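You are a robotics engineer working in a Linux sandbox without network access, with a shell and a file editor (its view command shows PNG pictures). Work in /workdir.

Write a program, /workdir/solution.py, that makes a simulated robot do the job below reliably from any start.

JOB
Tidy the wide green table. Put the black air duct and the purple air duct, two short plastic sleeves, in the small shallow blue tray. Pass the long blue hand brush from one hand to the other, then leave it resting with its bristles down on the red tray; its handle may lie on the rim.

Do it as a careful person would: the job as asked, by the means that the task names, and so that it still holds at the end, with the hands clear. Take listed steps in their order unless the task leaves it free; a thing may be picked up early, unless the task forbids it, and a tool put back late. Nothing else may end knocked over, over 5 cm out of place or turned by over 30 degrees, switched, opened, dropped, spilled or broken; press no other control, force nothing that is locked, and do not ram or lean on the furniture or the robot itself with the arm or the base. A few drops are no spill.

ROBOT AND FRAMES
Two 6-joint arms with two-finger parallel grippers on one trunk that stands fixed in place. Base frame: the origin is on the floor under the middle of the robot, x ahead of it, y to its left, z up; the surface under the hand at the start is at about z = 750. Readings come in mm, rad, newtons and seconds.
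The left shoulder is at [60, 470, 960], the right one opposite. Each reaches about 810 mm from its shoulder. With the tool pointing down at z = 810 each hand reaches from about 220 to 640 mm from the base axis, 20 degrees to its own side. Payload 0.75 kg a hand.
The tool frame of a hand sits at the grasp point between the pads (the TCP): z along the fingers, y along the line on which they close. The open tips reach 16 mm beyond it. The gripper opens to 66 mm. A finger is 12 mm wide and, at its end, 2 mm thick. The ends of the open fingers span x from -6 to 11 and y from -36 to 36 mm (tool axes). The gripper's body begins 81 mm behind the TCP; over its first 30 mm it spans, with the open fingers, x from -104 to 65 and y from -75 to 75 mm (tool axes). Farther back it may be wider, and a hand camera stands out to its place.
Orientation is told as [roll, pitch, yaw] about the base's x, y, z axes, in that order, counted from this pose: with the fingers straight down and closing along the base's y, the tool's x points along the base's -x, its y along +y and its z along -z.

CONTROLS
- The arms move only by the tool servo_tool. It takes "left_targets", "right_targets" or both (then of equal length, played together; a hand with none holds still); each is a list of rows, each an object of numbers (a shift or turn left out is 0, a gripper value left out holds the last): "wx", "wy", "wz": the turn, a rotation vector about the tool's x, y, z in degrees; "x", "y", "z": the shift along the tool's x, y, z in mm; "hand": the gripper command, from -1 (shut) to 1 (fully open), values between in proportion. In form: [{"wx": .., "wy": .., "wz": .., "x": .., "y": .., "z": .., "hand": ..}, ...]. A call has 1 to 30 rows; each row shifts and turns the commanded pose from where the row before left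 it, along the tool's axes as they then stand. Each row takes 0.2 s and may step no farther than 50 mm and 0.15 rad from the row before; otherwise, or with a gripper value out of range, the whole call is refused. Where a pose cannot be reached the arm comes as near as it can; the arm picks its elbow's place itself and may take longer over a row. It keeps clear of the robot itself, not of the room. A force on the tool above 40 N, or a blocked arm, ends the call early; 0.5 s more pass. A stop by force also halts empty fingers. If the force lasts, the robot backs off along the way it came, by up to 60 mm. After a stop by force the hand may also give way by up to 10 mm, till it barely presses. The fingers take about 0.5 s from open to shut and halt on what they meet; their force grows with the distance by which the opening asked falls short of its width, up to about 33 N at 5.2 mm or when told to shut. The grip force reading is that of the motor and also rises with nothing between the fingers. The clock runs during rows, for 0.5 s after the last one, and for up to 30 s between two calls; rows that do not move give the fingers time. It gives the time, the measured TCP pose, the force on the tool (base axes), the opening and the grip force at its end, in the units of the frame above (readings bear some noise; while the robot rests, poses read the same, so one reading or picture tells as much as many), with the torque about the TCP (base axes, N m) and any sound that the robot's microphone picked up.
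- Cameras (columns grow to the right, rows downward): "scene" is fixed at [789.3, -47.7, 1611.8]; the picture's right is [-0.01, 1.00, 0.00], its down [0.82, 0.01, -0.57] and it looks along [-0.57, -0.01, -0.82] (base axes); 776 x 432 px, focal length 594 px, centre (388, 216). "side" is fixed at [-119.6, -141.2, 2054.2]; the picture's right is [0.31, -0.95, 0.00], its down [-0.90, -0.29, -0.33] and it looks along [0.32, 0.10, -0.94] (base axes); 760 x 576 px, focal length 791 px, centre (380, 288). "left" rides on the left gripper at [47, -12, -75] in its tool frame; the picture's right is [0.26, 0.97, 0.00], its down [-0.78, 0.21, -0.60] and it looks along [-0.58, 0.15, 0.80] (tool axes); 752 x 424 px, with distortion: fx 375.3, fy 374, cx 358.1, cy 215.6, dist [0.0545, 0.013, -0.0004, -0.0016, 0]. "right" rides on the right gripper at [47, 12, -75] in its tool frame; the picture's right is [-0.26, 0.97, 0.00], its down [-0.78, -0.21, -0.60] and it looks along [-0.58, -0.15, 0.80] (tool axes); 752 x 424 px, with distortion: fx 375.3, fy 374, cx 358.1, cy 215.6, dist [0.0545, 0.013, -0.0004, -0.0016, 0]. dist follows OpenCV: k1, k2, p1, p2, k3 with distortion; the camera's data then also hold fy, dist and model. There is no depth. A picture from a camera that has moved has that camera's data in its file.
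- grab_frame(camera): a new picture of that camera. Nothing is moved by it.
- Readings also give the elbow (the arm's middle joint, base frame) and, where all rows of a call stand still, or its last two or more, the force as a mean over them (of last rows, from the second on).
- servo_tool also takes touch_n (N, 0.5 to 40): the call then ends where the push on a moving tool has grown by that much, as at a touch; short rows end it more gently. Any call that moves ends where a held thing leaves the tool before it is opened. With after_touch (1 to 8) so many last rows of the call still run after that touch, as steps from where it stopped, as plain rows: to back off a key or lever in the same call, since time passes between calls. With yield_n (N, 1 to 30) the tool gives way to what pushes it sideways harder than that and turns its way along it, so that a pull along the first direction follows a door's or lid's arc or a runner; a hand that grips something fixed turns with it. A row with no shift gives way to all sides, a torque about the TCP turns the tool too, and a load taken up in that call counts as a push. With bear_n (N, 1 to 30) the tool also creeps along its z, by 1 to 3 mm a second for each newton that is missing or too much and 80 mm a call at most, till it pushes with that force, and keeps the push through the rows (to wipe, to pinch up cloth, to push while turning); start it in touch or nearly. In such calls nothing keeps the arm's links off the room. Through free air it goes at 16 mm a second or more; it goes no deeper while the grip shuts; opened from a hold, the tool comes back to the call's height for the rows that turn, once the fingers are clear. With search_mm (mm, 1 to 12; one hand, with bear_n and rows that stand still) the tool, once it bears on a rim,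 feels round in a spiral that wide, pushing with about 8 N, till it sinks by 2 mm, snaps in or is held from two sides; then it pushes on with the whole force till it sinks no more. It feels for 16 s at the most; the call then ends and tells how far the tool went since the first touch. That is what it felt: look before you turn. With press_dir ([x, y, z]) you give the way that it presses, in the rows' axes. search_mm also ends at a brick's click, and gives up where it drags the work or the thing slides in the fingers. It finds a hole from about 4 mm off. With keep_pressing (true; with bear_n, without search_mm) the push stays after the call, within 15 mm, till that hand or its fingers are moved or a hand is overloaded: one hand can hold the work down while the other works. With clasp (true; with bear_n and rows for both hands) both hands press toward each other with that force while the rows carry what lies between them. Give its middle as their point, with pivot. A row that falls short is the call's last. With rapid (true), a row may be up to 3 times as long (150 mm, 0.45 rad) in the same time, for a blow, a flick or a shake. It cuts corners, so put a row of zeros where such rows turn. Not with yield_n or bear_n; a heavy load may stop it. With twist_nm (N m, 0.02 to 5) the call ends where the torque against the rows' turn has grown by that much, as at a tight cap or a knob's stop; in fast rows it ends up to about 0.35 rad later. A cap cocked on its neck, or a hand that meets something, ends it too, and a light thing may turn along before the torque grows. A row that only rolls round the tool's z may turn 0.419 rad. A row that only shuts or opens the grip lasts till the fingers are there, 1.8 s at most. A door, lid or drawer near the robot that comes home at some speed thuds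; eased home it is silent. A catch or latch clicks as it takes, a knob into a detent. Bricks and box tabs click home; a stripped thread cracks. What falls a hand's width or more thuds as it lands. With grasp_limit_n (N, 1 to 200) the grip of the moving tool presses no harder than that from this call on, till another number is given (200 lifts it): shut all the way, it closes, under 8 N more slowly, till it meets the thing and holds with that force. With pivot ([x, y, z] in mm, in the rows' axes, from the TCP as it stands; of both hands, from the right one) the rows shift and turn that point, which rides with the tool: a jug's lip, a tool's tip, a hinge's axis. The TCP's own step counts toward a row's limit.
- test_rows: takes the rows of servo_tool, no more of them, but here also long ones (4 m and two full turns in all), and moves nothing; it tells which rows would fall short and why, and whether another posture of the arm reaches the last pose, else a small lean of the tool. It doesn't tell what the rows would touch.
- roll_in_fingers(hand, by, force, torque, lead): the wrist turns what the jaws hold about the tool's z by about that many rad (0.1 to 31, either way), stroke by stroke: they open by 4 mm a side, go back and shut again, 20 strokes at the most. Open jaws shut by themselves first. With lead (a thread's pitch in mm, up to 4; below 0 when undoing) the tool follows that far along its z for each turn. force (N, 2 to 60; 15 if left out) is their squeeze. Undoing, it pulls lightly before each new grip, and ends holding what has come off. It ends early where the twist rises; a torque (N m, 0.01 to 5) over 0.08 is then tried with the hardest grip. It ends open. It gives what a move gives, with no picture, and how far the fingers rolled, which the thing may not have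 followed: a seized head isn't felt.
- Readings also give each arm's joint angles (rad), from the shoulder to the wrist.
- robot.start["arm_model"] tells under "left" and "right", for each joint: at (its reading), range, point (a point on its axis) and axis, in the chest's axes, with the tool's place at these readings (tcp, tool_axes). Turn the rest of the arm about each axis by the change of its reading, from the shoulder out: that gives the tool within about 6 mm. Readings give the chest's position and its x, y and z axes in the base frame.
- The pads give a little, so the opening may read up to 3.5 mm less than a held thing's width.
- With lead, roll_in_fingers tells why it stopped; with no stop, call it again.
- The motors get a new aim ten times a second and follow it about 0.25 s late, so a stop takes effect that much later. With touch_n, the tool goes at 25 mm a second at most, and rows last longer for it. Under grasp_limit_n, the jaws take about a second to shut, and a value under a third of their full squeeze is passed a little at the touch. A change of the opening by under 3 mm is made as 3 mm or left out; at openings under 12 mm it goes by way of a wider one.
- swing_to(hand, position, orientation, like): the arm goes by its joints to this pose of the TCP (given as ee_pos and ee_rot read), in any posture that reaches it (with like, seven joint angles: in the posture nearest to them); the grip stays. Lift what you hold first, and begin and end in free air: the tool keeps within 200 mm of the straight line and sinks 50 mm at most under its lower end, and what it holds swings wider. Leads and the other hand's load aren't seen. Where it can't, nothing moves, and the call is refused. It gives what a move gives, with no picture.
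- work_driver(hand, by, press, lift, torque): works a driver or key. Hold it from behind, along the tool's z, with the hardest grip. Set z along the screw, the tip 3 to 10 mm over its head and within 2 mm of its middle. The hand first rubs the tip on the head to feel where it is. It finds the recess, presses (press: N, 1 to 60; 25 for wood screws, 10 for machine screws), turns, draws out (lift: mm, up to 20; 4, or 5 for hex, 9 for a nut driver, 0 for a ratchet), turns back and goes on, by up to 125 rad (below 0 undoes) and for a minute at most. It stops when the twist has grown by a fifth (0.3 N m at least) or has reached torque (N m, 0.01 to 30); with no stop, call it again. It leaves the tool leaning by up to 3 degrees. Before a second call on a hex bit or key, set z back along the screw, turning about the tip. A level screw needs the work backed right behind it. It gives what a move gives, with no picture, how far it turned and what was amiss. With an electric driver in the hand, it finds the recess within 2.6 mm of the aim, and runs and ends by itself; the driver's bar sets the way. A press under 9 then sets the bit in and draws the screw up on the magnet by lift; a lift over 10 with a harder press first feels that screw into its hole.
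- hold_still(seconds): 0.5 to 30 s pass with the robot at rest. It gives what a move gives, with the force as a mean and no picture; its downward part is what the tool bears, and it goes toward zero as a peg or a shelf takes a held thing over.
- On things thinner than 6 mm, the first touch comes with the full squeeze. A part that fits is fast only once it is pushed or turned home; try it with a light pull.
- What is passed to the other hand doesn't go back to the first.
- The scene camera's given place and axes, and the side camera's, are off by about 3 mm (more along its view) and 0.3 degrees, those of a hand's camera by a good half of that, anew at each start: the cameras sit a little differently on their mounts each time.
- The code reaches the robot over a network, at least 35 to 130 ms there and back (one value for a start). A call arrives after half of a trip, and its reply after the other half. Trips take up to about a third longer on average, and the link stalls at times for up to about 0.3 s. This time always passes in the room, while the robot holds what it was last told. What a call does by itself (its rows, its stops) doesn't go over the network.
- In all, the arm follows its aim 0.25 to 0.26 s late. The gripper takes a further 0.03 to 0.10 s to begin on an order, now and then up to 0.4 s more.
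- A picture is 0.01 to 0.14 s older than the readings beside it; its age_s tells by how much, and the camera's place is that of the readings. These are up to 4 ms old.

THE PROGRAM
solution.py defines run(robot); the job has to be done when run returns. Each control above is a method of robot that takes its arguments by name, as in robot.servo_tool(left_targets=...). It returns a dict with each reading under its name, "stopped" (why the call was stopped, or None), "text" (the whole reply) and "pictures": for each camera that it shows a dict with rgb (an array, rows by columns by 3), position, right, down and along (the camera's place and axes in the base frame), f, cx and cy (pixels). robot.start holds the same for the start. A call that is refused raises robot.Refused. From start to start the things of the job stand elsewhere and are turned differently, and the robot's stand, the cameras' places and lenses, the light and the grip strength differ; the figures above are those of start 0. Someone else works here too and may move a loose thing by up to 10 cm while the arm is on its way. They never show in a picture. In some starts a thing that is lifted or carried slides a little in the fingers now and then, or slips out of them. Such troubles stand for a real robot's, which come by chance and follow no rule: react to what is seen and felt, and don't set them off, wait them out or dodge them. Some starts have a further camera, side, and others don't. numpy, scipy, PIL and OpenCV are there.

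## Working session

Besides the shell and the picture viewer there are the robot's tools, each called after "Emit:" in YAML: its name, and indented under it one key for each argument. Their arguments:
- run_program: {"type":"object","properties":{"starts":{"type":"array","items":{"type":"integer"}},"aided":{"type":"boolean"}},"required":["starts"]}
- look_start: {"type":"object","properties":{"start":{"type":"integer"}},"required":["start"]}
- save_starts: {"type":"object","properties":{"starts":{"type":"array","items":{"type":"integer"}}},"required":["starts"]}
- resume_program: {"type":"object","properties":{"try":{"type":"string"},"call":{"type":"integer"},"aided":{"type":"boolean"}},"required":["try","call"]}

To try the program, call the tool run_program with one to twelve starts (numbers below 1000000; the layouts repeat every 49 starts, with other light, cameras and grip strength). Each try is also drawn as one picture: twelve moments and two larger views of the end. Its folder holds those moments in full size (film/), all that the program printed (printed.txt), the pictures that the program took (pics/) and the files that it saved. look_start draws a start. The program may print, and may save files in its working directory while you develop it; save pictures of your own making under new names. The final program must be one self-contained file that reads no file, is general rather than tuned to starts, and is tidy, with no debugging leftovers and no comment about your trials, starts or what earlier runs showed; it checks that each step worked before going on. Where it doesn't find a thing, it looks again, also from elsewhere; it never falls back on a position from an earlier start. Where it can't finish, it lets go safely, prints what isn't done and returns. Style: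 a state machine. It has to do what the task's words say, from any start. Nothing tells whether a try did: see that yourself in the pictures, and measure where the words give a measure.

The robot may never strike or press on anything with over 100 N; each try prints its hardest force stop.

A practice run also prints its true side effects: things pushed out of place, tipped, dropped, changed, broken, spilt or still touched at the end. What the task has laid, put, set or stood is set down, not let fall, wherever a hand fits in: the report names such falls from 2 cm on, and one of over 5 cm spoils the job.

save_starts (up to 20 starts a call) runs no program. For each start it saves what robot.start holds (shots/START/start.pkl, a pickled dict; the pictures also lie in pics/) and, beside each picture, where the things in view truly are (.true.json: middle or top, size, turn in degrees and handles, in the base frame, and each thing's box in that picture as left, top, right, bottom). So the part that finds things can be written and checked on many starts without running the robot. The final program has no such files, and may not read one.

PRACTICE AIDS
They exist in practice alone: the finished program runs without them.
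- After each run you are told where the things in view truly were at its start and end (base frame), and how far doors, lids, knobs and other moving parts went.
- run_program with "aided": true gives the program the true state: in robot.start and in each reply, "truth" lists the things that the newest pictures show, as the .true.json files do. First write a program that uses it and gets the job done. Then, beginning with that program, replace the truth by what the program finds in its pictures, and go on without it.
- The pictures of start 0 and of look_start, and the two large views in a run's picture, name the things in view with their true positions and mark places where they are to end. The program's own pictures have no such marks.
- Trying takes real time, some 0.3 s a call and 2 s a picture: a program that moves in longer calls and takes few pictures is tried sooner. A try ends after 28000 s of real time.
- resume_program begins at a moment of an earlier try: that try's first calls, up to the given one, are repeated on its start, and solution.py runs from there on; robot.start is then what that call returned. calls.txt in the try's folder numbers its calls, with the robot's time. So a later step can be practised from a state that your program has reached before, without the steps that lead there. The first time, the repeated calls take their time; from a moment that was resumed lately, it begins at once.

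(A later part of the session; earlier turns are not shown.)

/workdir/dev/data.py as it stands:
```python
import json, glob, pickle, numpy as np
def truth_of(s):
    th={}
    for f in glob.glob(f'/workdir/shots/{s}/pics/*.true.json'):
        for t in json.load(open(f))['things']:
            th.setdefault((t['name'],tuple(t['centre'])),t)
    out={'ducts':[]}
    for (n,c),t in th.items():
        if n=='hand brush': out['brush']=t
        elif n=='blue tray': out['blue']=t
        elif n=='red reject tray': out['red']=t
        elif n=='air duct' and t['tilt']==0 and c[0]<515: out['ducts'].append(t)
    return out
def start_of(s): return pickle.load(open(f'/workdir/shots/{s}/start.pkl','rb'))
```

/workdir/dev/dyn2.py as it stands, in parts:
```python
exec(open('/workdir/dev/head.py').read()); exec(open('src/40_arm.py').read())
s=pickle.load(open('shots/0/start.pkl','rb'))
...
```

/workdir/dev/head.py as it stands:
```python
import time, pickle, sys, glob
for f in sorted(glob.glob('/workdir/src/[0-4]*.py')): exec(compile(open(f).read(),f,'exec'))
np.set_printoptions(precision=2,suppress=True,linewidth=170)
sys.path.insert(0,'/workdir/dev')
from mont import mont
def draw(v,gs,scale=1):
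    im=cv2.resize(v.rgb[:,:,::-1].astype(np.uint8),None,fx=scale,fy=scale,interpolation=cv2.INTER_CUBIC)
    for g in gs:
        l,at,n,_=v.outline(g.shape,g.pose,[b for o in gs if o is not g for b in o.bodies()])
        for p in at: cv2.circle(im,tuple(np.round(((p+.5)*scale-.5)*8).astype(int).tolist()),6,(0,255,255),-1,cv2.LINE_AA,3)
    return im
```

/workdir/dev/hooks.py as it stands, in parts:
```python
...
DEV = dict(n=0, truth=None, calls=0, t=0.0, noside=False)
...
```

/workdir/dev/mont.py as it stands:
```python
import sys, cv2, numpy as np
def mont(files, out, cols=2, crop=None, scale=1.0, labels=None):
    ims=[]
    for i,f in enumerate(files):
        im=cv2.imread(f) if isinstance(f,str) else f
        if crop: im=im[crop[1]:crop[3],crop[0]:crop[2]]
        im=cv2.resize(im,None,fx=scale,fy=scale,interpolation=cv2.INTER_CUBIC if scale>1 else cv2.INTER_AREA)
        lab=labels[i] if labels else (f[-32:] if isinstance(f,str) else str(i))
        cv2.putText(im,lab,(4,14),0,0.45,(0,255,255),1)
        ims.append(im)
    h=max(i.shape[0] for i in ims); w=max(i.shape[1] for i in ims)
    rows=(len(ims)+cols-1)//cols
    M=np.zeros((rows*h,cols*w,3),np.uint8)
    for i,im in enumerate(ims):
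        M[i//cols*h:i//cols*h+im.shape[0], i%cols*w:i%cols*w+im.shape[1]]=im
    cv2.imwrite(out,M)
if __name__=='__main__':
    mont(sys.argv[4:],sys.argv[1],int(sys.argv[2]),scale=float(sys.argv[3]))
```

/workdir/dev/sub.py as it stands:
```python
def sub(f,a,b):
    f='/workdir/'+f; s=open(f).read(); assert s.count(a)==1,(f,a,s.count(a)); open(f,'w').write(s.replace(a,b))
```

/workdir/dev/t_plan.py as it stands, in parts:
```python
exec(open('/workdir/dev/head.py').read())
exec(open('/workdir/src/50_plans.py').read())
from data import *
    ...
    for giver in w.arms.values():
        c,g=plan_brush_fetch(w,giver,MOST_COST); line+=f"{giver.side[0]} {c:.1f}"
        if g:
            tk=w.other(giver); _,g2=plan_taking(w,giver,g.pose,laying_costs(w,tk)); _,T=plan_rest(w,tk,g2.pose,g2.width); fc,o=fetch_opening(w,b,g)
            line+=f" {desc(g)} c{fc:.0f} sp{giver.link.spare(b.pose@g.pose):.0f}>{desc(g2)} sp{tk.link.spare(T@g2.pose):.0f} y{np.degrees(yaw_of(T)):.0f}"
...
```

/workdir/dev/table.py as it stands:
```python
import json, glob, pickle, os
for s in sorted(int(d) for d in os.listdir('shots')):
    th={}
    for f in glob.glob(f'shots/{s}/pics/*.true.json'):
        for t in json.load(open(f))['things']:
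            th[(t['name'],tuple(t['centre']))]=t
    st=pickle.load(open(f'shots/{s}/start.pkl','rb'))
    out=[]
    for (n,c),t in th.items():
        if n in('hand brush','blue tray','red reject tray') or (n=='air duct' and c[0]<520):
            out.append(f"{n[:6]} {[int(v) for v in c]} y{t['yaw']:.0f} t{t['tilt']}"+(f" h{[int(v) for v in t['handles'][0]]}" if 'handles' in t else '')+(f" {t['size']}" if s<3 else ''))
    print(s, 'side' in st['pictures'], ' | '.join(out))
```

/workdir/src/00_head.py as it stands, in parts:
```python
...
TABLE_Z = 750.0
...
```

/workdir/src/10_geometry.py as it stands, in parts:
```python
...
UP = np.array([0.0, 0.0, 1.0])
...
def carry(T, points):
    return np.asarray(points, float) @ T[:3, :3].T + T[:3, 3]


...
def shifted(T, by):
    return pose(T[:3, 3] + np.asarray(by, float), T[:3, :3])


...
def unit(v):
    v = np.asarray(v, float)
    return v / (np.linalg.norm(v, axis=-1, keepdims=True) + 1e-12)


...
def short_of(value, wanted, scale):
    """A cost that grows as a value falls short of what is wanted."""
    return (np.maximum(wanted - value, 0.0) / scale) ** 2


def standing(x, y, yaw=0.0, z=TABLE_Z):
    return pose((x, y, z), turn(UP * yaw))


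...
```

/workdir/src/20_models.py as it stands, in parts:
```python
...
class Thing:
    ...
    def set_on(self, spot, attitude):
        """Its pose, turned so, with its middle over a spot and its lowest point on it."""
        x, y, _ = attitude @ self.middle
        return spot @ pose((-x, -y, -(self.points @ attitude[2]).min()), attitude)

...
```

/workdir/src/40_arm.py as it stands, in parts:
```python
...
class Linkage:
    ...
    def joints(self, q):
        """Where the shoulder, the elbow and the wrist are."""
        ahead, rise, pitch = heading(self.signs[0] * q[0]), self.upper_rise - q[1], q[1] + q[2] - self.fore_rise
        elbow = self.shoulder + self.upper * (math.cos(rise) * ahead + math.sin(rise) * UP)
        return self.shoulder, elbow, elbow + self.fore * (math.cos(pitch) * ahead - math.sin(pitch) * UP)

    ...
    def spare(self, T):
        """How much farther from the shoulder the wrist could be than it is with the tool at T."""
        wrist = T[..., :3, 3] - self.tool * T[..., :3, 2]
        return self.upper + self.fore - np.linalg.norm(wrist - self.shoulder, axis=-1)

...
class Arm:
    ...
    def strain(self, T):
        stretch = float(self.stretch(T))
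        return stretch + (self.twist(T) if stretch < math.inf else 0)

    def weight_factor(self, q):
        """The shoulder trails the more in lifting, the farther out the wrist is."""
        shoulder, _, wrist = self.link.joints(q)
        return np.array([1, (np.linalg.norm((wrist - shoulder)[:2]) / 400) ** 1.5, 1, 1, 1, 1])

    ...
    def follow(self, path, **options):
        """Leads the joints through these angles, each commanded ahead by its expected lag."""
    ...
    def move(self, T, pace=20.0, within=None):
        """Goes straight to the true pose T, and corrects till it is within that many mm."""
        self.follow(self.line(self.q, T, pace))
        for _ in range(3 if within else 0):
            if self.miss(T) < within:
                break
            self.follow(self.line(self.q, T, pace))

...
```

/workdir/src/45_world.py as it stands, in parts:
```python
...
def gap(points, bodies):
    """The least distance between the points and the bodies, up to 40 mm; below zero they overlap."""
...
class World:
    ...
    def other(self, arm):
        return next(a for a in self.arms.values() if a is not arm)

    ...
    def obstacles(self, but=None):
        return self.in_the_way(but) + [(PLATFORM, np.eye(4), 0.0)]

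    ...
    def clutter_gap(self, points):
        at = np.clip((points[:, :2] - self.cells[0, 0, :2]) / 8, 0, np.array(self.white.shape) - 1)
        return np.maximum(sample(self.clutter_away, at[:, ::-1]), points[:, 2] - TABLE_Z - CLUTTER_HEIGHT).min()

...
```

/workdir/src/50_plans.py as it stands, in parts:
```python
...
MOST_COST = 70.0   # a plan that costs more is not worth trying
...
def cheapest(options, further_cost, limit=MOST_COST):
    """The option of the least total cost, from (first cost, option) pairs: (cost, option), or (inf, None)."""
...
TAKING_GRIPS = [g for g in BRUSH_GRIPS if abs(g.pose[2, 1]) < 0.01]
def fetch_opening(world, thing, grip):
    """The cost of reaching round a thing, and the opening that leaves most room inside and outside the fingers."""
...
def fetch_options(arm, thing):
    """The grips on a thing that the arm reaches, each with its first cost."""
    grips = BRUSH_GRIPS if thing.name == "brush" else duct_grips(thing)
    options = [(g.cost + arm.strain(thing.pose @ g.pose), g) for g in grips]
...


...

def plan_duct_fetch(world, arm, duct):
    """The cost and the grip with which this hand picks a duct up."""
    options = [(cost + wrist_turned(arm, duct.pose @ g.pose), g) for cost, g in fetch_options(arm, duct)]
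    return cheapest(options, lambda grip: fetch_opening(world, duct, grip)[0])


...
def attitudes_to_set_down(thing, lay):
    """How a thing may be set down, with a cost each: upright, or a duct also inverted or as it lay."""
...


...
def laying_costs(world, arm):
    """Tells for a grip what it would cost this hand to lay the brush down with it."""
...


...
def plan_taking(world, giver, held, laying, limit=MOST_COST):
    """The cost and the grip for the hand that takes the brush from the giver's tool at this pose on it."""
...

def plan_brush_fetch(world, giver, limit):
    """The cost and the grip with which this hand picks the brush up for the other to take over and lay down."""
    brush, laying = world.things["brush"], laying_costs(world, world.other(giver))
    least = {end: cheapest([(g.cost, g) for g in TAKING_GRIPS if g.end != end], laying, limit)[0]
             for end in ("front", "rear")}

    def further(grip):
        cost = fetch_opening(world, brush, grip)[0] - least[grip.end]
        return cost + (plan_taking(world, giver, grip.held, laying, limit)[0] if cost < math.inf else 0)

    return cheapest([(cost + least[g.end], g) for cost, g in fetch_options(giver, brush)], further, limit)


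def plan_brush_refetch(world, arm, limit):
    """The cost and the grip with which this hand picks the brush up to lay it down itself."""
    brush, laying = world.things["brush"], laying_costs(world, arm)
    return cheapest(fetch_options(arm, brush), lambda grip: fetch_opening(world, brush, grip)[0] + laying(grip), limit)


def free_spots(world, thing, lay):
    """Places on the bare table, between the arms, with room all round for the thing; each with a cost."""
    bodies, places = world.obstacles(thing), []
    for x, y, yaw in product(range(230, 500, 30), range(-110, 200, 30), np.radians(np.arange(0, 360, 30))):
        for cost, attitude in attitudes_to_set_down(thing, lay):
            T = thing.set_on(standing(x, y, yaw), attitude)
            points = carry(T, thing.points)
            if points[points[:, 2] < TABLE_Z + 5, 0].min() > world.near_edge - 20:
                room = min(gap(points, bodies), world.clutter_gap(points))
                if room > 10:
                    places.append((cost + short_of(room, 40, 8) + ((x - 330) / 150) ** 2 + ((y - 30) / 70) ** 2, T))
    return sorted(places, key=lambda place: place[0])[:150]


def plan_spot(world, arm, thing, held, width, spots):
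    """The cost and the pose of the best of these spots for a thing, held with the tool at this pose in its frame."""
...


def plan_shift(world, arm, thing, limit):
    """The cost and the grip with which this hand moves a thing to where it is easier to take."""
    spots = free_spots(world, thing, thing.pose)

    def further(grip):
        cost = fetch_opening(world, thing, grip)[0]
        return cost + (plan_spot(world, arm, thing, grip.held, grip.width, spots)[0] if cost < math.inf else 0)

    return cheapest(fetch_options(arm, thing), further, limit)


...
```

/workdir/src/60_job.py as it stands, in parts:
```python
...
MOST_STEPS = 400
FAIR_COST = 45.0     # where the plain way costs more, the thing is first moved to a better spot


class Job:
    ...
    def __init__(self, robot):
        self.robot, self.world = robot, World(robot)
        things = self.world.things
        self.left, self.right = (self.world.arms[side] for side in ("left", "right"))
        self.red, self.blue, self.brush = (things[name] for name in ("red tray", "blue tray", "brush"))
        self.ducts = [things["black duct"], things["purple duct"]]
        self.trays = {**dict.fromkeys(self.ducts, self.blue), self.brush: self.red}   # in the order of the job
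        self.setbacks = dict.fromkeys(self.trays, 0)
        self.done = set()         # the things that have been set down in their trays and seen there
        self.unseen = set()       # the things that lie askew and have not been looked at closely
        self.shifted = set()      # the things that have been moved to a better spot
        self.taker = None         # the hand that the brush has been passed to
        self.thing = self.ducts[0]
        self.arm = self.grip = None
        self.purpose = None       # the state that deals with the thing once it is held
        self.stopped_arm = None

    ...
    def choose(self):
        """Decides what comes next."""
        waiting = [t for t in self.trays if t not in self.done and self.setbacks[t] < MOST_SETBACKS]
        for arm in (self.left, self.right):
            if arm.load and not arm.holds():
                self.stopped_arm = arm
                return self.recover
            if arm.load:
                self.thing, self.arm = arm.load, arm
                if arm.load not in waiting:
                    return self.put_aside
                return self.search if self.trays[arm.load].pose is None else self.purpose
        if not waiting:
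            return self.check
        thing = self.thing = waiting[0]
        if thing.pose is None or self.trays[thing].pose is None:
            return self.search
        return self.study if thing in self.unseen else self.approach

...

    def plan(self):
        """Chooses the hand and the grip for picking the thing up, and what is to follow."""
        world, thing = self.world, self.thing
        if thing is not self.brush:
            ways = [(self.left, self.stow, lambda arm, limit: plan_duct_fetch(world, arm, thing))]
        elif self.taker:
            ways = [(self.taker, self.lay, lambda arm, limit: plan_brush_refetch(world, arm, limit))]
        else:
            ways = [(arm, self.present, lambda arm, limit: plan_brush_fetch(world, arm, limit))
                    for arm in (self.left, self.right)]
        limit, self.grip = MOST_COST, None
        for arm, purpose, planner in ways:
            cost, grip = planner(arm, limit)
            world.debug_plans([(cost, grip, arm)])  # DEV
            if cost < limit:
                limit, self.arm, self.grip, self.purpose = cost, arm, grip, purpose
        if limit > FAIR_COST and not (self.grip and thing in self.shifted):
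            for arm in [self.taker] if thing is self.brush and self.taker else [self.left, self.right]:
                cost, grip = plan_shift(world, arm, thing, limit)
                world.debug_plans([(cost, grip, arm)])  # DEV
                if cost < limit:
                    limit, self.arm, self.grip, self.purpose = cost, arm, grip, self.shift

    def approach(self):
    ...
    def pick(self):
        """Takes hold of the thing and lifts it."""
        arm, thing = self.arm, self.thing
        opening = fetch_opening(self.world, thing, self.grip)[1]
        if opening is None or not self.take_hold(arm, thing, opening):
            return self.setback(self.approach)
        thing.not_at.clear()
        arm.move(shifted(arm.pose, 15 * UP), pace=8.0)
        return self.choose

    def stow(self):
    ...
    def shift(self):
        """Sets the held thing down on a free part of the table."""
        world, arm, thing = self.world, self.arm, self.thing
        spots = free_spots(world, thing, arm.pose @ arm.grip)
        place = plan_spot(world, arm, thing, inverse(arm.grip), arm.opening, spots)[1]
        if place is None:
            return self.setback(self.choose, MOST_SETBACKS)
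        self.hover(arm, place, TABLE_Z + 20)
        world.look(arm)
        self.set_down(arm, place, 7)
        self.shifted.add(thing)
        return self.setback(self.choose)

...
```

```bash
cd /workdir; export OMP_NUM_THREADS=1 OPENBLAS_NUM_THREADS=1; sed -i 's/giver,g.pose,laying/giver,g.held,laying/' dev/t_plan.py; (python3 dev/t_plan.py "range(0,49,2)" > /tmp/pl0.txt &  python3 dev/t_plan.py "range(1,49,2)" > /tmp/pl1.txt; wait); sort -n /tmp/pl0.txt /tmp/pl1.txt
```

```text
0: l 18.6 41r30Nr-15 c11 sp94>-56f30F sp212 y90 | r 41.7 41r30Nr-45 c6 sp117>-113f40N sp48 y-75 |  6s
1: l 31.4 55r43Nr15 c16 sp44>-56f10F sp225 y90 | r 11.1 6r11F c2 sp287>-97f40F sp53 y-83 |  5s
2: l 32.8 -114f50F c16 sp45>-34r11F sp158 y90 | r 29.1 -56f10F c0 sp271>55r43N sp52 y112 |  2s
3: l 31.0 -76f50N c28 sp122>-14r22F sp124 y90 | r 16.4 6r11F c7 sp308>-97f40F sp53 y-83 |  12s
4: l inf | r 29.2 -56f10F c0 sp296>55r43N sp52 y112 |  1s
5: l 9.8 55r43Nr-15 c0 sp57>-56f10F sp174 y90 | r inf |  2s
6: l 19.1 41r30Nr-30 c7 sp62>-56f30F sp104 y-90 | r 57.8 -56f10F c29 sp289>55r43N sp52 y112 |  4s
7: l 5.1 49r38N c0 sp122>-56f20F sp154 y90 | r 24.4 -56f10F c0 sp251>55r43N sp48 y105 |  1s
8: l 20.5 -113f60N c11 sp123>-14r22F sp152 y-90 | r 37.3 -56f0F c12 sp160>55r43N sp48 y105 |  6s
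9: l 7.7 49r38Nr15 c0 sp78>-56f20F sp218 y90 | r 29.2 -56f10F c0 sp308>55r43N sp52 y112 |  1s
10: l 6.0 -76f30F c1 sp93>6r22F sp205 y-90 | r 13.8 -56f10F c0 sp175>55r43N sp63 y112 |  7s
11: l 34.9 -113f50N c25 sp57>-34r22F sp104 y90 | r 13.8 -56f10F c0 sp245>55r43N sp63 y112 |  3s
12: l 19.1 41r30Nr-30 c7 sp62>-56f30F sp104 y-90 | r 57.8 -56f10F c29 sp289>55r43N sp52 y112 |  4s
13: l 4.7 55r43N c0 sp105>-56f10F sp139 y90 | r 24.4 -56f10F c0 sp263>55r43N sp48 y105 |  1s
14: l 18.9 41r30Nr-15 c11 sp112>-56f30F sp258 y90 | r 29.4 49r38N c16 sp65>-97f40F sp54 y-83 |  10s
15: l 18.4 -113f30F c10 sp62>-14r22F sp124 y90 | r 14.0 -76f10F c2 sp227>49r38N sp67 y97 |  11s
16: l 4.7 49r38N c0 sp102>-56f20F sp154 y90 | r 24.4 -56f10F c0 sp240>55r43N sp48 y105 |  1s
17: l 6.9 -77f40F c4 sp63>6r22F sp205 y-90 | r 13.8 -56f10F c0 sp231>55r43N sp63 y112 |  4s
18: l 7.8 41r30N c3 sp64>-56f30F sp212 y90 | r 13.8 -56f10F c0 sp290>55r43N sp63 y112 |  3s
19: l 22.5 55r43Nr-15 c0 sp38>-56f10F sp205 y90 | r 29.2 -56f10F c0 sp353>55r43N sp52 y112 |  1s
20: l 2.7 6r22F c0 sp102>-77f40F sp228 y90 | r 13.8 -56f10F c0 sp224>55r43N sp63 y112 |  7s
21: l 19.1 41r30Nr-30 c7 sp63>-56f30F sp104 y-90 | r 57.8 -56f10F c29 sp289>55r43N sp52 y112 |  3s
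22: l inf | r 30.4 -56f0F c9 sp375>55r43N sp48 y105 |  2s
23: l 5.3 49r38N c0 sp98>-56f30F sp101 y90 | r 21.1 -56f30N c0 sp241>55r43N sp51 y112 |  2s
24: l 8.0 41r30Nr15 c0 sp118>-56f30F sp258 y90 | r 16.5 41r30Nr15 c0 sp61>-97f40F sp53 y-83 |  9s
25: l 20.5 41r30Nr-15 c11 sp159>-56f30F sp235 y90 | r 31.5 6r22F c29 sp102>-77f40F sp66 y-90 |  11s
26: l 14.2 55r43Nr15 c6 sp63>-56f10F sp250 y90 | r 28.4 -56f0F c7 sp349>55r43N sp48 y105 |  3s
27: l 27.6 -114f40F c15 sp48>-14r11F sp115 y90 | r 13.8 -56f10F c0 sp233>55r43N sp63 y112 |  3s
28: l 3.0 -77f40F c0 sp105>6r22F sp159 y-90 | r 24.5 -56f10F c0 sp151>55r43N sp48 y105 |  4s
29: l 19.0 41r30Nr45 c5 sp175>-56f30F sp258 y90 | r 16.2 -96f10F c2 sp249>49r38N sp67 y97 |  10s
30: l 4.5 6r22F c0 sp64>-77f40F sp179 y90 | r 24.4 -56f10F c0 sp205>55r43N sp48 y105 |  5s
31: l 37.6 55r43N c16 sp36>-56f10F sp249 y90 | r 36.3 -56f0F c15 sp374>55r43N sp48 y105 |  3s
32: l 47.3 -113f30F c36 sp49>-14r22F sp160 y90 | r 50.8 -96f10F c28 sp239>55r43N sp47 y105 |  3s
33: l 18.6 41r30Nr-15 c11 sp94>-56f30F sp212 y90 | r 41.6 41r30Nr-45 c6 sp117>-113f40N sp48 y-75 |  7s
34: l 10.7 55r43Nr15 c3 sp127>-56f10F sp225 y90 | r 15.2 6r11F c6 sp202>-97f40F sp54 y-83 |  6s
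35: l 7.7 49r38Nr15 c0 sp181>-56f20F sp243 y90 | r 17.0 6r0F c7 sp162>-97f40F sp53 y-83 |  10s
36: l 12.1 49r38Nr15 c4 sp94>-56f20F sp243 y90 | r 11.7 6r11F c2 sp216>-97f40F sp53 y-83 |  6s
37: l 7.2 49r38N c2 sp91>-56f20F sp243 y90 | r 11.6 6r11F c2 sp220>-97f40F sp53 y-83 |  5s
38: l inf | r inf |  0s
39: l 6.2 55r43N c1 sp79>-56f10F sp205 y90 | r 31.3 -56f10F c2 sp305>55r43N sp52 y112 |  1s
40: l 33.2 55r43Nr15 c25 sp147>-56f10F sp265 y90 | r 40.2 55r43Nr15 c25 sp51>-77f50F sp67 y-90 |  6s
41: l 18.8 41r30Nr30 c8 sp135>-56f30F sp235 y90 | r 19.5 -96f10F c6 sp302>49r38N sp82 y90 |  9s
42: l 7.7 -97f40F c2 sp57>-14r22F sp90 y90 | r 13.8 -56f10F c0 sp251>55r43N sp63 y112 |  3s
43: l 3.2 6r22F c0 sp72>-77f40F sp227 y90 | r 13.8 -56f10F c0 sp245>55r43N sp63 y112 |  5s
44: l 51.5 -114f50F c39 sp55>-34r11F sp158 y90 | r 29.1 -56f10F c0 sp298>55r43N sp52 y112 |  1s
45: l 19.8 41r30Nr-15 c11 sp140>-56f30F sp191 y90 | r 26.8 41r30Nr-45 c6 sp69>-97f40F sp65 y-75 |  9s
46: l 3.7 6r22F c0 sp56>-77f40F sp212 y90 | r 6.0 -14r22F c0 sp130>-97f40F sp65 y-75 |  6s
47: l inf | r 11.3 6r11F c2 sp374>-97f40F sp53 y-83 |  5s
48: l 5.0 49r38N c0 sp134>-56f20F sp153 y90 | r 24.5 -56f10F c0 sp227>55r43N sp48 y105 |  3s
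```

```bash
cd /workdir; export OMP_NUM_THREADS=1; python3 dev/table.py | head -60; python3 dev/mont.py /tmp/m.png 2 0.8 shots/38/pics/000_scene.png shots/32/pics/000_scene.png shots/4/pics/000_scene.png shots/22/pics/000_scene.png
```

```text
0 True air du [325, 70, 763] y175 t0 [52.0, 49.0, 26.0] | blue t [391, 182, 764] y20 t0 [162.0, 92.0, 28.0] | air du [412, 55, 763] y106 t0 [52.0, 49.0, 26.0] | hand b [310, -139, 789] y-90 t0 h[310, -55, 813] [284.0, 36.0, 78.0] | red re [425, -200, 785] y-90 t0 [252.0, 172.0, 70.0]
1 True air du [285, 51, 763] y80 t0 [52.0, 49.0, 26.0] | blue t [292, 187, 764] y-88 t0 [162.0, 92.0, 28.0] | air du [401, 182, 763] y-4 t0 [52.0, 49.0, 26.0] | hand b [241, -251, 789] y-83 t0 h[230, -167, 813] [284.0, 36.0, 78.0] | red re [375, -200, 785] y-90 t0 [252.0, 172.0, 70.0] | air du [500, -306, 799] y-90 t7 [52.0, 49.0, 26.0]
2 True air du [401, 81, 763] y-125 t0 [52.0, 49.0, 26.0] | blue t [398, 219, 764] y-103 t0 [162.0, 92.0, 28.0] | air du [383, -22, 763] y-75 t0 [52.0, 49.0, 26.0] | hand b [281, -312, 789] y90 t0 h[281, -397, 813] [284.0, 36.0, 78.0] | red re [425, -250, 785] y-90 t0 [252.0, 172.0, 70.0]
3 True air du [285, 62, 763] y133 t0 | blue t [358, 197, 764] y-4 t0 | air du [384, 0, 763] y125 t0 | hand b [247, -195, 789] y85 t0 h[240, -279, 813] | red re [375, -200, 785] y-90 t0 | air du [500, -306, 799] y-90 t7
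4 True air du [269, 145, 763] y136 t0 | blue t [337, 260, 764] y-171 t0 | air du [440, 51, 763] y60 t0 | hand b [277, -348, 789] y87 t0 h[273, -432, 813] | red re [425, -250, 785] y-90 t0
5 True air du [345, 121, 763] y-7 t0 | blue t [429, 209, 764] y0 t0 | air du [479, 77, 763] y-90 t0 | hand b [317, -207, 789] y-103 t0 h[335, -124, 813] | red re [475, -300, 785] y-90 t0
6 True air du [267, 63, 763] y142 t0 | blue t [353, 207, 764] y-130 t0 | air du [390, -2, 763] y20 t0 | hand b [310, -189, 789] y-90 t0 h[310, -104, 813] | red re [425, -250, 785] y-90 t0
7 True air du [479, 91, 763] y-75 t0 | blue t [456, 197, 764] y172 t0 | air du [476, 2, 763] y154 t0 | hand b [301, -128, 789] y-86 t0 h[295, -43, 813] | red re [475, -200, 785] y-90 t0
8 True air du [307, 63, 763] y-174 t0 | blue t [433, 273, 764] y-55 t0 | air du [508, 39, 763] y-88 t0 | hand b [347, -189, 789] y87 t0 h[343, -273, 813] | red re [475, -200, 785] y-90 t0
9 True air du [321, 138, 763] y-169 t0 | blue t [360, 272, 764] y0 t0 | air du [438, -68, 763] y33 t0 | hand b [266, -191, 789] y-78 t0 h[249, -107, 813] | red re [425, -250, 785] y-90 t0
10 True air du [266, 201, 763] y-117 t0 | blue t [393, 269, 764] y-79 t0 | air du [394, 3, 763] y80 t0 | hand b [278, -181, 789] y100 t0 h[293, -264, 813] | red re [425, -200, 785] y-90 t0
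11 True air du [263, -33, 763] y-64 t0 | blue t [395, 291, 764] y59 t0 | air du [401, 54, 763] y-146 t0 | hand b [264, -277, 789] y79 t0 h[248, -360, 813] | red re [425, -200, 785] y-90 t0
12 True air du [328, -8, 763] y-2 t0 | blue t [363, 167, 764] y-66 t0 | air du [439, -67, 763] y-11 t0 | hand b [310, -189, 789] y-90 t0 h[310, -104, 813] | red re [425, -250, 785] y-90 t0
13 True air du [486, 128, 763] y-151 t0 | blue t [396, 265, 764] y81 t0 | air du [505, 9, 763] y176 t0 | hand b [313, -143, 789] y-95 t0 h[319, -58, 813] | red re [475, -200, 785] y-90 t0
14 True air du [360, 146, 763] y178 t0 | blue t [301, 257, 764] y19 t0 | air du [339, 34, 763] y-65 t0 | hand b [260, -139, 789] y-90 t0 h[260, -55, 813] | red re [375, -200, 785] y-90 t0 | air du [500, -306, 799] y-90 t7
15 True air du [244, 69, 763] y-17 t0 | blue t [338, 261, 764] y108 t0 | air du [361, 108, 763] y-9 t0 | hand b [223, -248, 789] y81 t0 h[209, -332, 813] | red re [375, -200, 785] y-90 t0
16 True air du [309, 189, 763] y-167 t0 | blue t [426, 205, 764] y97 t0 | air du [433, 21, 763] y35 t0 | hand b [325, -134, 789] y-88 t0 h[322, -50, 813] | red re [475, -200, 785] y-90 t0
17 True air du [266, 59, 763] y28 t0 | blue t [340, 215, 764] y23 t0 | air du [441, 60, 763] y-71 t0 | hand b [267, -244, 789] y96 t0 h[276, -329, 813] | red re [425, -200, 785] y-90 t0
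18 True air du [342, 52, 763] y-168 t0 | blue t [328, 220, 764] y-169 t0 | air du [420, 63, 763] y-12 t0 | hand b [286, -151, 789] y-98 t0 h[298, -67, 813] | red re [425, -200, 785] y-90 t0
19 True air du [347, 0, 763] y102 t0 | blue t [386, 233, 764] y179 t0 | air du [454, -5, 763] y-6 t0 | hand b [275, -262, 789] y-87 t0 h[271, -178, 813] | red re [425, -250, 785] y-90 t0
20 True air du [333, 138, 763] y-45 t0 | blue t [293, 241, 764] y1 t0 | air du [439, -19, 763] y-100 t0 | hand b [274, -66, 789] y-90 t0 h[275, 18, 813] | red re [425, -200, 785] y-90 t0
21 True air du [344, 72, 763] y16 t0 | blue t [338, 242, 764] y-66 t0 | air du [424, 44, 763] y-57 t0 | hand b [310, -189, 789] y-90 t0 h[310, -104, 813] | red re [425, -250, 785] y-90 t0
22 True air du [281, 163, 763] y-96 t0 | blue t [380, 180, 764] y-90 t0 | air du [237, -7, 763] y91 t0 | hand b [237, -374, 789] y98 t0 h[249, -458, 813] | red re [375, -250, 785] y-90 t0
23 True air du [393, 99, 763] y-90 t0 | blue t [485, 274, 764] y-86 t0 | air du [480, 36, 763] y-70 t0 | hand b [355, -126, 789] y-84 t0 h[346, -41, 813] | red re [525, -150, 785] y-90 t0
24 True air du [373, 114, 763] y148 t0 | blue t [327, 292, 764] y-33 t0 | air du [376, -15, 763] y-113 t0 | hand b [227, -109, 789] y-90 t0 h[228, -24, 813] | red re [375, -200, 785] y-90 t0
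25 True air du [268, 261, 763] y9 t0 | blue t [380, 280, 764] y-90 t0 | air du [279, 140, 763] y-153 t0 | hand b [260, -89, 789] y-90 t0 h[260, -5, 813] | red re [375, -150, 785] y-90 t0 | air du [500, -256, 799] y-90 t7
26 True air du [292, 30, 763] y135 t0 | blue t [276, 180, 764] y-72 t0 | air du [396, 141, 763] y114 t0 | hand b [228, -227, 789] y-88 t0 h[224, -143, 813] | red re [375, -250, 785] y-90 t0
27 True air du [323, -1, 763] y92 t0 | blue t [304, 260, 764] y-29 t0 | air du [440, 17, 763] y-1 t0 | hand b [265, -263, 789] y78 t0 h[248, -346, 813] | red re [425, -200, 785] y-90 t0
28 True air du [395, 77, 763] y-73 t0 | blue t [355, 215, 764] y170 t0 | air du [472, -23, 763] y-151 t0 | hand b [308, -177, 789] y94 t0 h[315, -261, 813] | red re [475, -200, 785] y-90 t0
29 True air du [240, 163, 763] y4 t0 | blue t [287, 308, 764] y-13 t0 | air du [420, 90, 763] y94 t0 | hand b [218, -36, 789] y-80 t0 h[203, 47, 813] | red re [375, -200, 785] y-90 t0 | air du [500, -306, 799] y-90 t7
30 True air du [434, 122, 763] y37 t0 | blue t [457, 232, 764] y-168 t0 | air du [476, 4, 763] y1 t0 | hand b [316, -95, 789] y-77 t0 h[297, -12, 813] | red re [475, -200, 785] y-90 t0
31 True air du [235, 83, 763] y-100 t0 | blue t [291, 233, 764] y-159 t0 | air du [362, -30, 763] y-88 t0 | hand b [230, -259, 789] y-95 t0 h[238, -174, 813] | red re [375, -250, 785] y-90 t0
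32 True air du [284, 70, 763] y-14 t0 | blue t [323, 171, 764] y-172 t0 | air du [327, -65, 763] y-118 t0 | hand b [212, -273, 789] y86 t0 h[206, -357, 813] | red re [375, -250, 785] y-90 t0 | air du [500, -356, 799] y-90 t7
33 True air du [301, 75, 763] y-102 t0 | blue t [408, 174, 764] y-84 t0 | air du [429, 10, 763] y-36 t0 | hand b [310, -139, 789] y-90 t0 h[310, -54, 813] | red re [425, -200, 785] y-90 t0
34 True air du [219, 107, 763] y-118 t0 | blue t [322, 248, 764] y158 t0 | air du [352, 104, 763] y-76 t0 | hand b [246, -156, 789] y-85 t0 h[239, -71, 813] | red re [375, -200, 785] y-90 t0 | air du [500, -306, 799] y-90 t7
35 True air du [243, 242, 763] y97 t0 | blue t [366, 197, 764] y108 t0 | air du [337, 10, 763] y-165 t0 | hand b [230, -68, 789] y-91 t0 h[231, 16, 813] | red re [375, -200, 785] y-90 t0 | air du [500, -306, 799] y-90 t7
36 True air du [283, 81, 763] y-11 t0 | blue t [355, 307, 764] y-98 t0 | air du [370, 174, 763] y-94 t0 | hand b [242, -170, 789] y-86 t0 h[237, -86, 813] | red re [375, -200, 785] y-90 t0 | air du [500, -306, 799] y-90 t7
37 True air du [308, 103, 763] y32 t0 | blue t [338, 235, 764] y36 t0 | air du [314, 22, 763] y166 t0 | hand b [234, -175, 789] y-98 t0 h[246, -91, 813] | red re [375, -200, 785] y-90 t0
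38 True air du [329, 4, 763] y129 t0 | blue t [399, 139, 764] y176 t0 | air du [431, -17, 763] y41 t0 | hand b [339, -319, 789] y83 t0 h[328, -403, 813] | red re [475, -300, 785] y-90 t0
39 True air du [256, 39, 763] y-161 t0 | blue t [300, 242, 764] y-74 t0 | air du [404, -10, 763] y-18 t0 | hand b [293, -190, 789] y-92 t0 h[296, -106, 813] | red re [425, -250, 785] y-90 t0
40 True air du [216, 78, 763] y-71 t0 | blue t [335, 211, 764] y90 t0 | air du [361, 73, 763] y67 t0 | hand b [210, -139, 789] y-90 t0 h[210, -54, 813] | red re [325, -200, 785] y-90 t0 | air du [450, -306, 799] y-90 t7
41 True air du [236, 244, 763] y-6 t0 | blue t [374, 357, 764] y83 t0 | air du [380, 86, 763] y-174 t0 | hand b [217, -96, 789] y-82 t0 h[204, -12, 813] | red re [375, -150, 785] y-90 t0 | air du [500, -256, 799] y-90 t7
42 True air du [455, 76, 763] y-139 t0 | blue t [377, 227, 764] y148 t0 | air du [341, -6, 763] y26 t0 | hand b [268, -270, 789] y95 t0 h[275, -355, 813] | red re [425, -200, 785] y-90 t0
43 True air du [391, 100, 763] y-45 t0 | blue t [390, 266, 764] y57 t0 | air du [474, 69, 763] y97 t0 | hand b [282, -89, 789] y-99 t0 h[296, -5, 813] | red re [425, -200, 785] y-90 t0
44 True air du [289, 57, 763] y-82 t0 | blue t [305, 212, 764] y-48 t0 | air du [465, 98, 763] y2 t0 | hand b [252, -318, 789] y94 t0 h[258, -402, 813] | red re [425, -250, 785] y-90 t0
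45 True air du [280, 159, 763] y171 t0 | blue t [327, 303, 764] y-15 t0 | air du [400, 69, 763] y134 t0 | hand b [310, -89, 789] y-90 t0 h[310, -4, 813] | red re [425, -150, 785] y-90 t0
46 True air du [329, 118, 763] y64 t0 | blue t [298, 304, 764] y-57 t0 | air du [446, 122, 763] y39 t0 | hand b [275, -111, 789] y-97 t0 h[285, -27, 813] | red re [425, -150, 785] y-90 t0
47 True air du [241, 174, 763] y133 t0 | blue t [353, 264, 764] y-91 t0 | air du [347, 30, 763] y-8 t0 | hand b [235, -285, 789] y96 t0 h[244, -370, 813] | red re [375, -200, 785] y-90 t0 | air du [500, -306, 799] y-90 t7
48 True air du [397, 61, 763] y-18 t0 | blue t [383, 289, 764] y154 t0 | air du [475, 72, 763] y157 t0 | hand b [313, -105, 789] y-87 t0 h[309, -21, 813] | red re [475, -200, 785] y-90 t0
```

View /tmp/m.png

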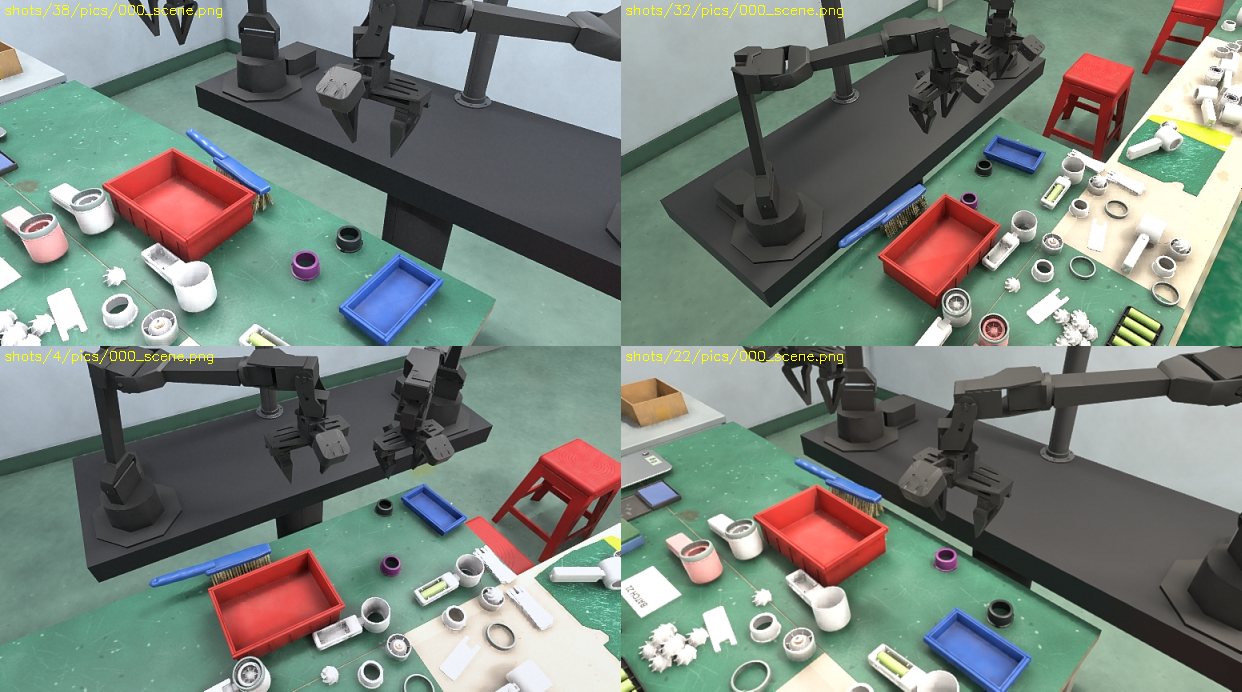

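```bash
cd /workdir; cat > /tmp/p2.py <<'EOF'
import sys; sys.path.insert(0,'/workdir/dev')
from sub import sub
sub('src/50_plans.py', '''def free_spots(world, thing, lay):
    """Places on the bare table, between the arms, with room all round for the thing; each with a cost."""
    bodies, places = world.obstacles(thing), []
    for x, y, yaw in product(range(230, 500, 30), range(-110, 200, 30), np.radians(np.arange(0, 360, 30))):
        for cost, attitude in attitudes_to_set_down(thing, lay):
            T = thing.set_on(standing(x, y, yaw), attitude)
            points = carry(T, thing.points)
            if points[points[:, 2] < TABLE_Z + 5, 0].min() > world.near_edge - 20:
                room = min(gap(points, bodies), world.clutter_gap(points))
                if room > 10:
                    places.append((cost + short_of(room, 40, 8) + ((x - 330) / 150) ** 2 + ((y - 30) / 70) ** 2, T))
    return sorted(places, key=lambda place: place[0])[:150]
''', '''def handiest_grip(world, arm, passed):
    """The cost and the grip with which this hand best goes on with the brush, wherever that lies."""
    laying = laying_costs(world, arm if passed else world.other(arm))
    return cheapest([(g.cost, g) for g in TAKING_GRIPS],
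                    laying if passed else lambda grip: plan_taking(world, arm, grip.held, laying)[0])


def free_spots(world, thing, lay, sequels):
    """Places on the bare table, between the arms, with room all round for the thing; each with a cost.

    That includes the cheapest of the sequels, which are (cost, arm, grip) for picking it up again.
    """
    bodies, places = world.obstacles(thing), []
    for x, y, yaw in product(range(230, 500, 30), range(-110, 200, 30), np.radians(np.arange(0, 360, 30))):
        for cost, attitude in attitudes_to_set_down(thing, lay):
            T = thing.set_on(standing(x, y, yaw), attitude)
            points = carry(T, thing.points)
            if points[points[:, 2] < TABLE_Z + 5, 0].min() > world.near_edge - 20:
                room = min(gap(points, bodies), world.clutter_gap(points))
                if room > 10:
                    cost += min((c + arm.strain(T @ grip.pose) for c, arm, grip in sequels), default=0)
                    places.append((cost + short_of(room, 40, 8) + ((x - 330) / 150) ** 2 + (y / 100) ** 2, T))
    return sorted(places, key=lambda place: place[0])[:150]
''')
sub('src/50_plans.py', '''def plan_shift(world, arm, thing, limit):
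    """The cost and the grip with which this hand moves a thing to where it is easier to take."""
    spots = free_spots(world, thing, thing.pose)

    def further(grip):
        cost = fetch_opening(world, thing, grip)[0]
        return cost + (plan_spot(world, arm, thing, grip.held, grip.width, spots)[0] if cost < math.inf else 0)

    return cheapest(fetch_options(arm, thing), further, limit)
''', '''def plan_shift(world, arm, thing, spots, limit):
    """The cost and the grip with which this hand moves a thing to one of these spots."""
    least = min((cost for cost, _ in spots), default=math.inf)

    def further(grip):
        cost = fetch_opening(world, thing, grip)[0] - least
        return cost + (plan_spot(world, arm, thing, grip.held, grip.width, spots)[0] if cost < math.inf else 0)

    return cheapest([(cost + least, g) for cost, g in fetch_options(arm, thing)], further, limit)
''')
sub('src/60_job.py', '''FAIR_COST = 45.0     # where the plain way costs more, the thing is first moved to a better spot
''', '''FAIR_COST = 40.0     # where the plain way costs more, the thing may first be moved to a better spot
SWAP_COST = 35.0     # for a giver of the brush that is not the first hand to have held it
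''')
sub('src/60_job.py', '''        self.taker = None         # the hand that the brush has been passed to
''', '''        self.giver = None         # the hand that first held the brush
        self.taker = None         # the hand that it has been passed to
''')
sub('src/60_job.py', '''    def plan(self):
        """Chooses the hand and the grip for picking the thing up, and what is to follow."""
        world, thing = self.world, self.thing
        if thing is not self.brush:
            ways = [(self.left, self.stow, lambda arm, limit: plan_duct_fetch(world, arm, thing))]
        elif self.taker:
            ways = [(self.taker, self.lay, lambda arm, limit: plan_brush_refetch(world, arm, limit))]
        else:
            ways = [(arm, self.present, lambda arm, limit: plan_brush_fetch(world, arm, limit))
                    for arm in (self.left, self.right)]
        limit, self.grip = MOST_COST, None
        for arm, purpose, planner in ways:
            cost, grip = planner(arm, limit)
            world.debug_plans([(cost, grip, arm)])  # DEV
            if cost < limit:
                limit, self.arm, self.grip, self.purpose = cost, arm, grip, purpose
        if limit > FAIR_COST and not (self.grip and thing in self.shifted):
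            for arm in [self.taker] if thing is self.brush and self.taker else [self.left, self.right]:
                cost, grip = plan_shift(world, arm, thing, limit)
                world.debug_plans([(cost, grip, arm)])  # DEV
                if cost < limit:
                    limit, self.arm, self.grip, self.purpose = cost, arm, grip, self.shift
''', '''    def spots(self, arm, lay):
        """The spots to which this hand may shift the thing, which lies or hangs so."""
        sequels = []
        for hand in self.hands() if self.thing is self.brush else ():
            cost, grip = handiest_grip(self.world, hand, passed=bool(self.taker))
            sequels += [(cost + SWAP_COST * (hand is not arm), hand, grip)] * bool(grip)
        return free_spots(self.world, self.thing, lay, sequels)

    def hands(self):
        """The hands that may pick the thing up: the brush does not go back once it has been passed."""
        return [self.taker] if self.thing is self.brush and self.taker else [self.left, self.right]

    def plan(self):
        """Chooses the hand and the grip for picking the thing up, and what is to follow."""
        world, thing = self.world, self.thing
        if thing is not self.brush:
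            purpose, planner = self.stow, plan_duct_fetch
        else:
            purpose, planner = (self.lay, plan_brush_refetch) if self.taker else (self.present, plan_brush_fetch)
        limit, self.grip = MOST_COST, None
        for arm in [self.left] if purpose == self.stow else self.hands():
            swap = SWAP_COST * (purpose == self.present and self.giver is world.other(arm))
            cost, grip = planner(world, arm, thing, limit - swap)
            world.debug_plans([(cost, grip, arm)])  # DEV
            if grip:
                limit, self.arm, self.grip, self.purpose = cost + swap, arm, grip, purpose
        if limit > FAIR_COST and not (self.grip and thing in self.shifted):
            for arm in self.hands():
                cost, grip = plan_shift(world, arm, thing, self.spots(arm, thing.pose), limit)
                world.debug_plans([(cost, grip, arm)])  # DEV
                if grip:
                    limit, self.arm, self.grip, self.purpose = cost, arm, grip, self.shift
''')
sub('src/60_job.py', '''        spots = free_spots(world, thing, arm.pose @ arm.grip)
''', '''        spots = self.spots(arm, arm.pose @ arm.grip)
''')
sub('src/60_job.py', '''        thing.not_at.clear()
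        arm.move(''', '''        thing.not_at.clear()
        if thing is self.brush:
            self.giver = self.giver or arm
        arm.move(''')
sub('src/50_plans.py', "def plan_duct_fetch(world, arm, duct):", "def plan_duct_fetch(world, arm, duct, limit):")
sub('src/50_plans.py', "lambda grip: fetch_opening(world, duct, grip)[0])", "lambda grip: fetch_opening(world, duct, grip)[0], limit)")
sub('src/50_plans.py', '''def plan_brush_fetch(world, giver, limit):''', '''def plan_brush_fetch(world, giver, brush, limit):''')
sub('src/50_plans.py', '''    brush, laying = world.things["brush"], laying_costs(world, world.other(giver))
''', '''    laying = laying_costs(world, world.other(giver))
''')
sub('src/50_plans.py', '''def plan_brush_refetch(world, arm, limit):''', '''def plan_brush_refetch(world, arm, brush, limit):''')
sub('src/50_plans.py', '''    brush, laying = world.things["brush"], laying_costs(world, arm)
''', '''    laying = laying_costs(world, arm)
''')
sub('src/60_job.py', '''        if arm.load:
            arm.move(shifted(arm.pose, 15 * UP), pace=8.0)
            return self.choose
''', '''        if arm.load:
            arm.move(shifted(arm.pose, 15 * UP + arm.relief()), pace=8.0)
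            return self.choose
''')
sub('src/40_arm.py', '''    def weight_factor(self, q):''', '''    def relief(self):
        """The shift that unbends a far-stretched arm, in which friction reads as a great force."""
        shoulder, _, wrist = self.link.joints(self.q)
        return unit(shoulder - wrist) * max(65 - self.link.spare(self.reading), 0.0)

    def weight_factor(self, q):''')
sub('src/40_arm.py', "The shift that unbends a far-stretched arm", "The shift that eases a far-stretched arm")
sub('dev/t_plan.py', "plan_brush_fetch(w,giver,MOST_COST)", "plan_brush_fetch(w,giver,b,MOST_COST)")
EOF
python3 /tmp/p2.py && python3 build.py
```

```text
1923 lines dev
```

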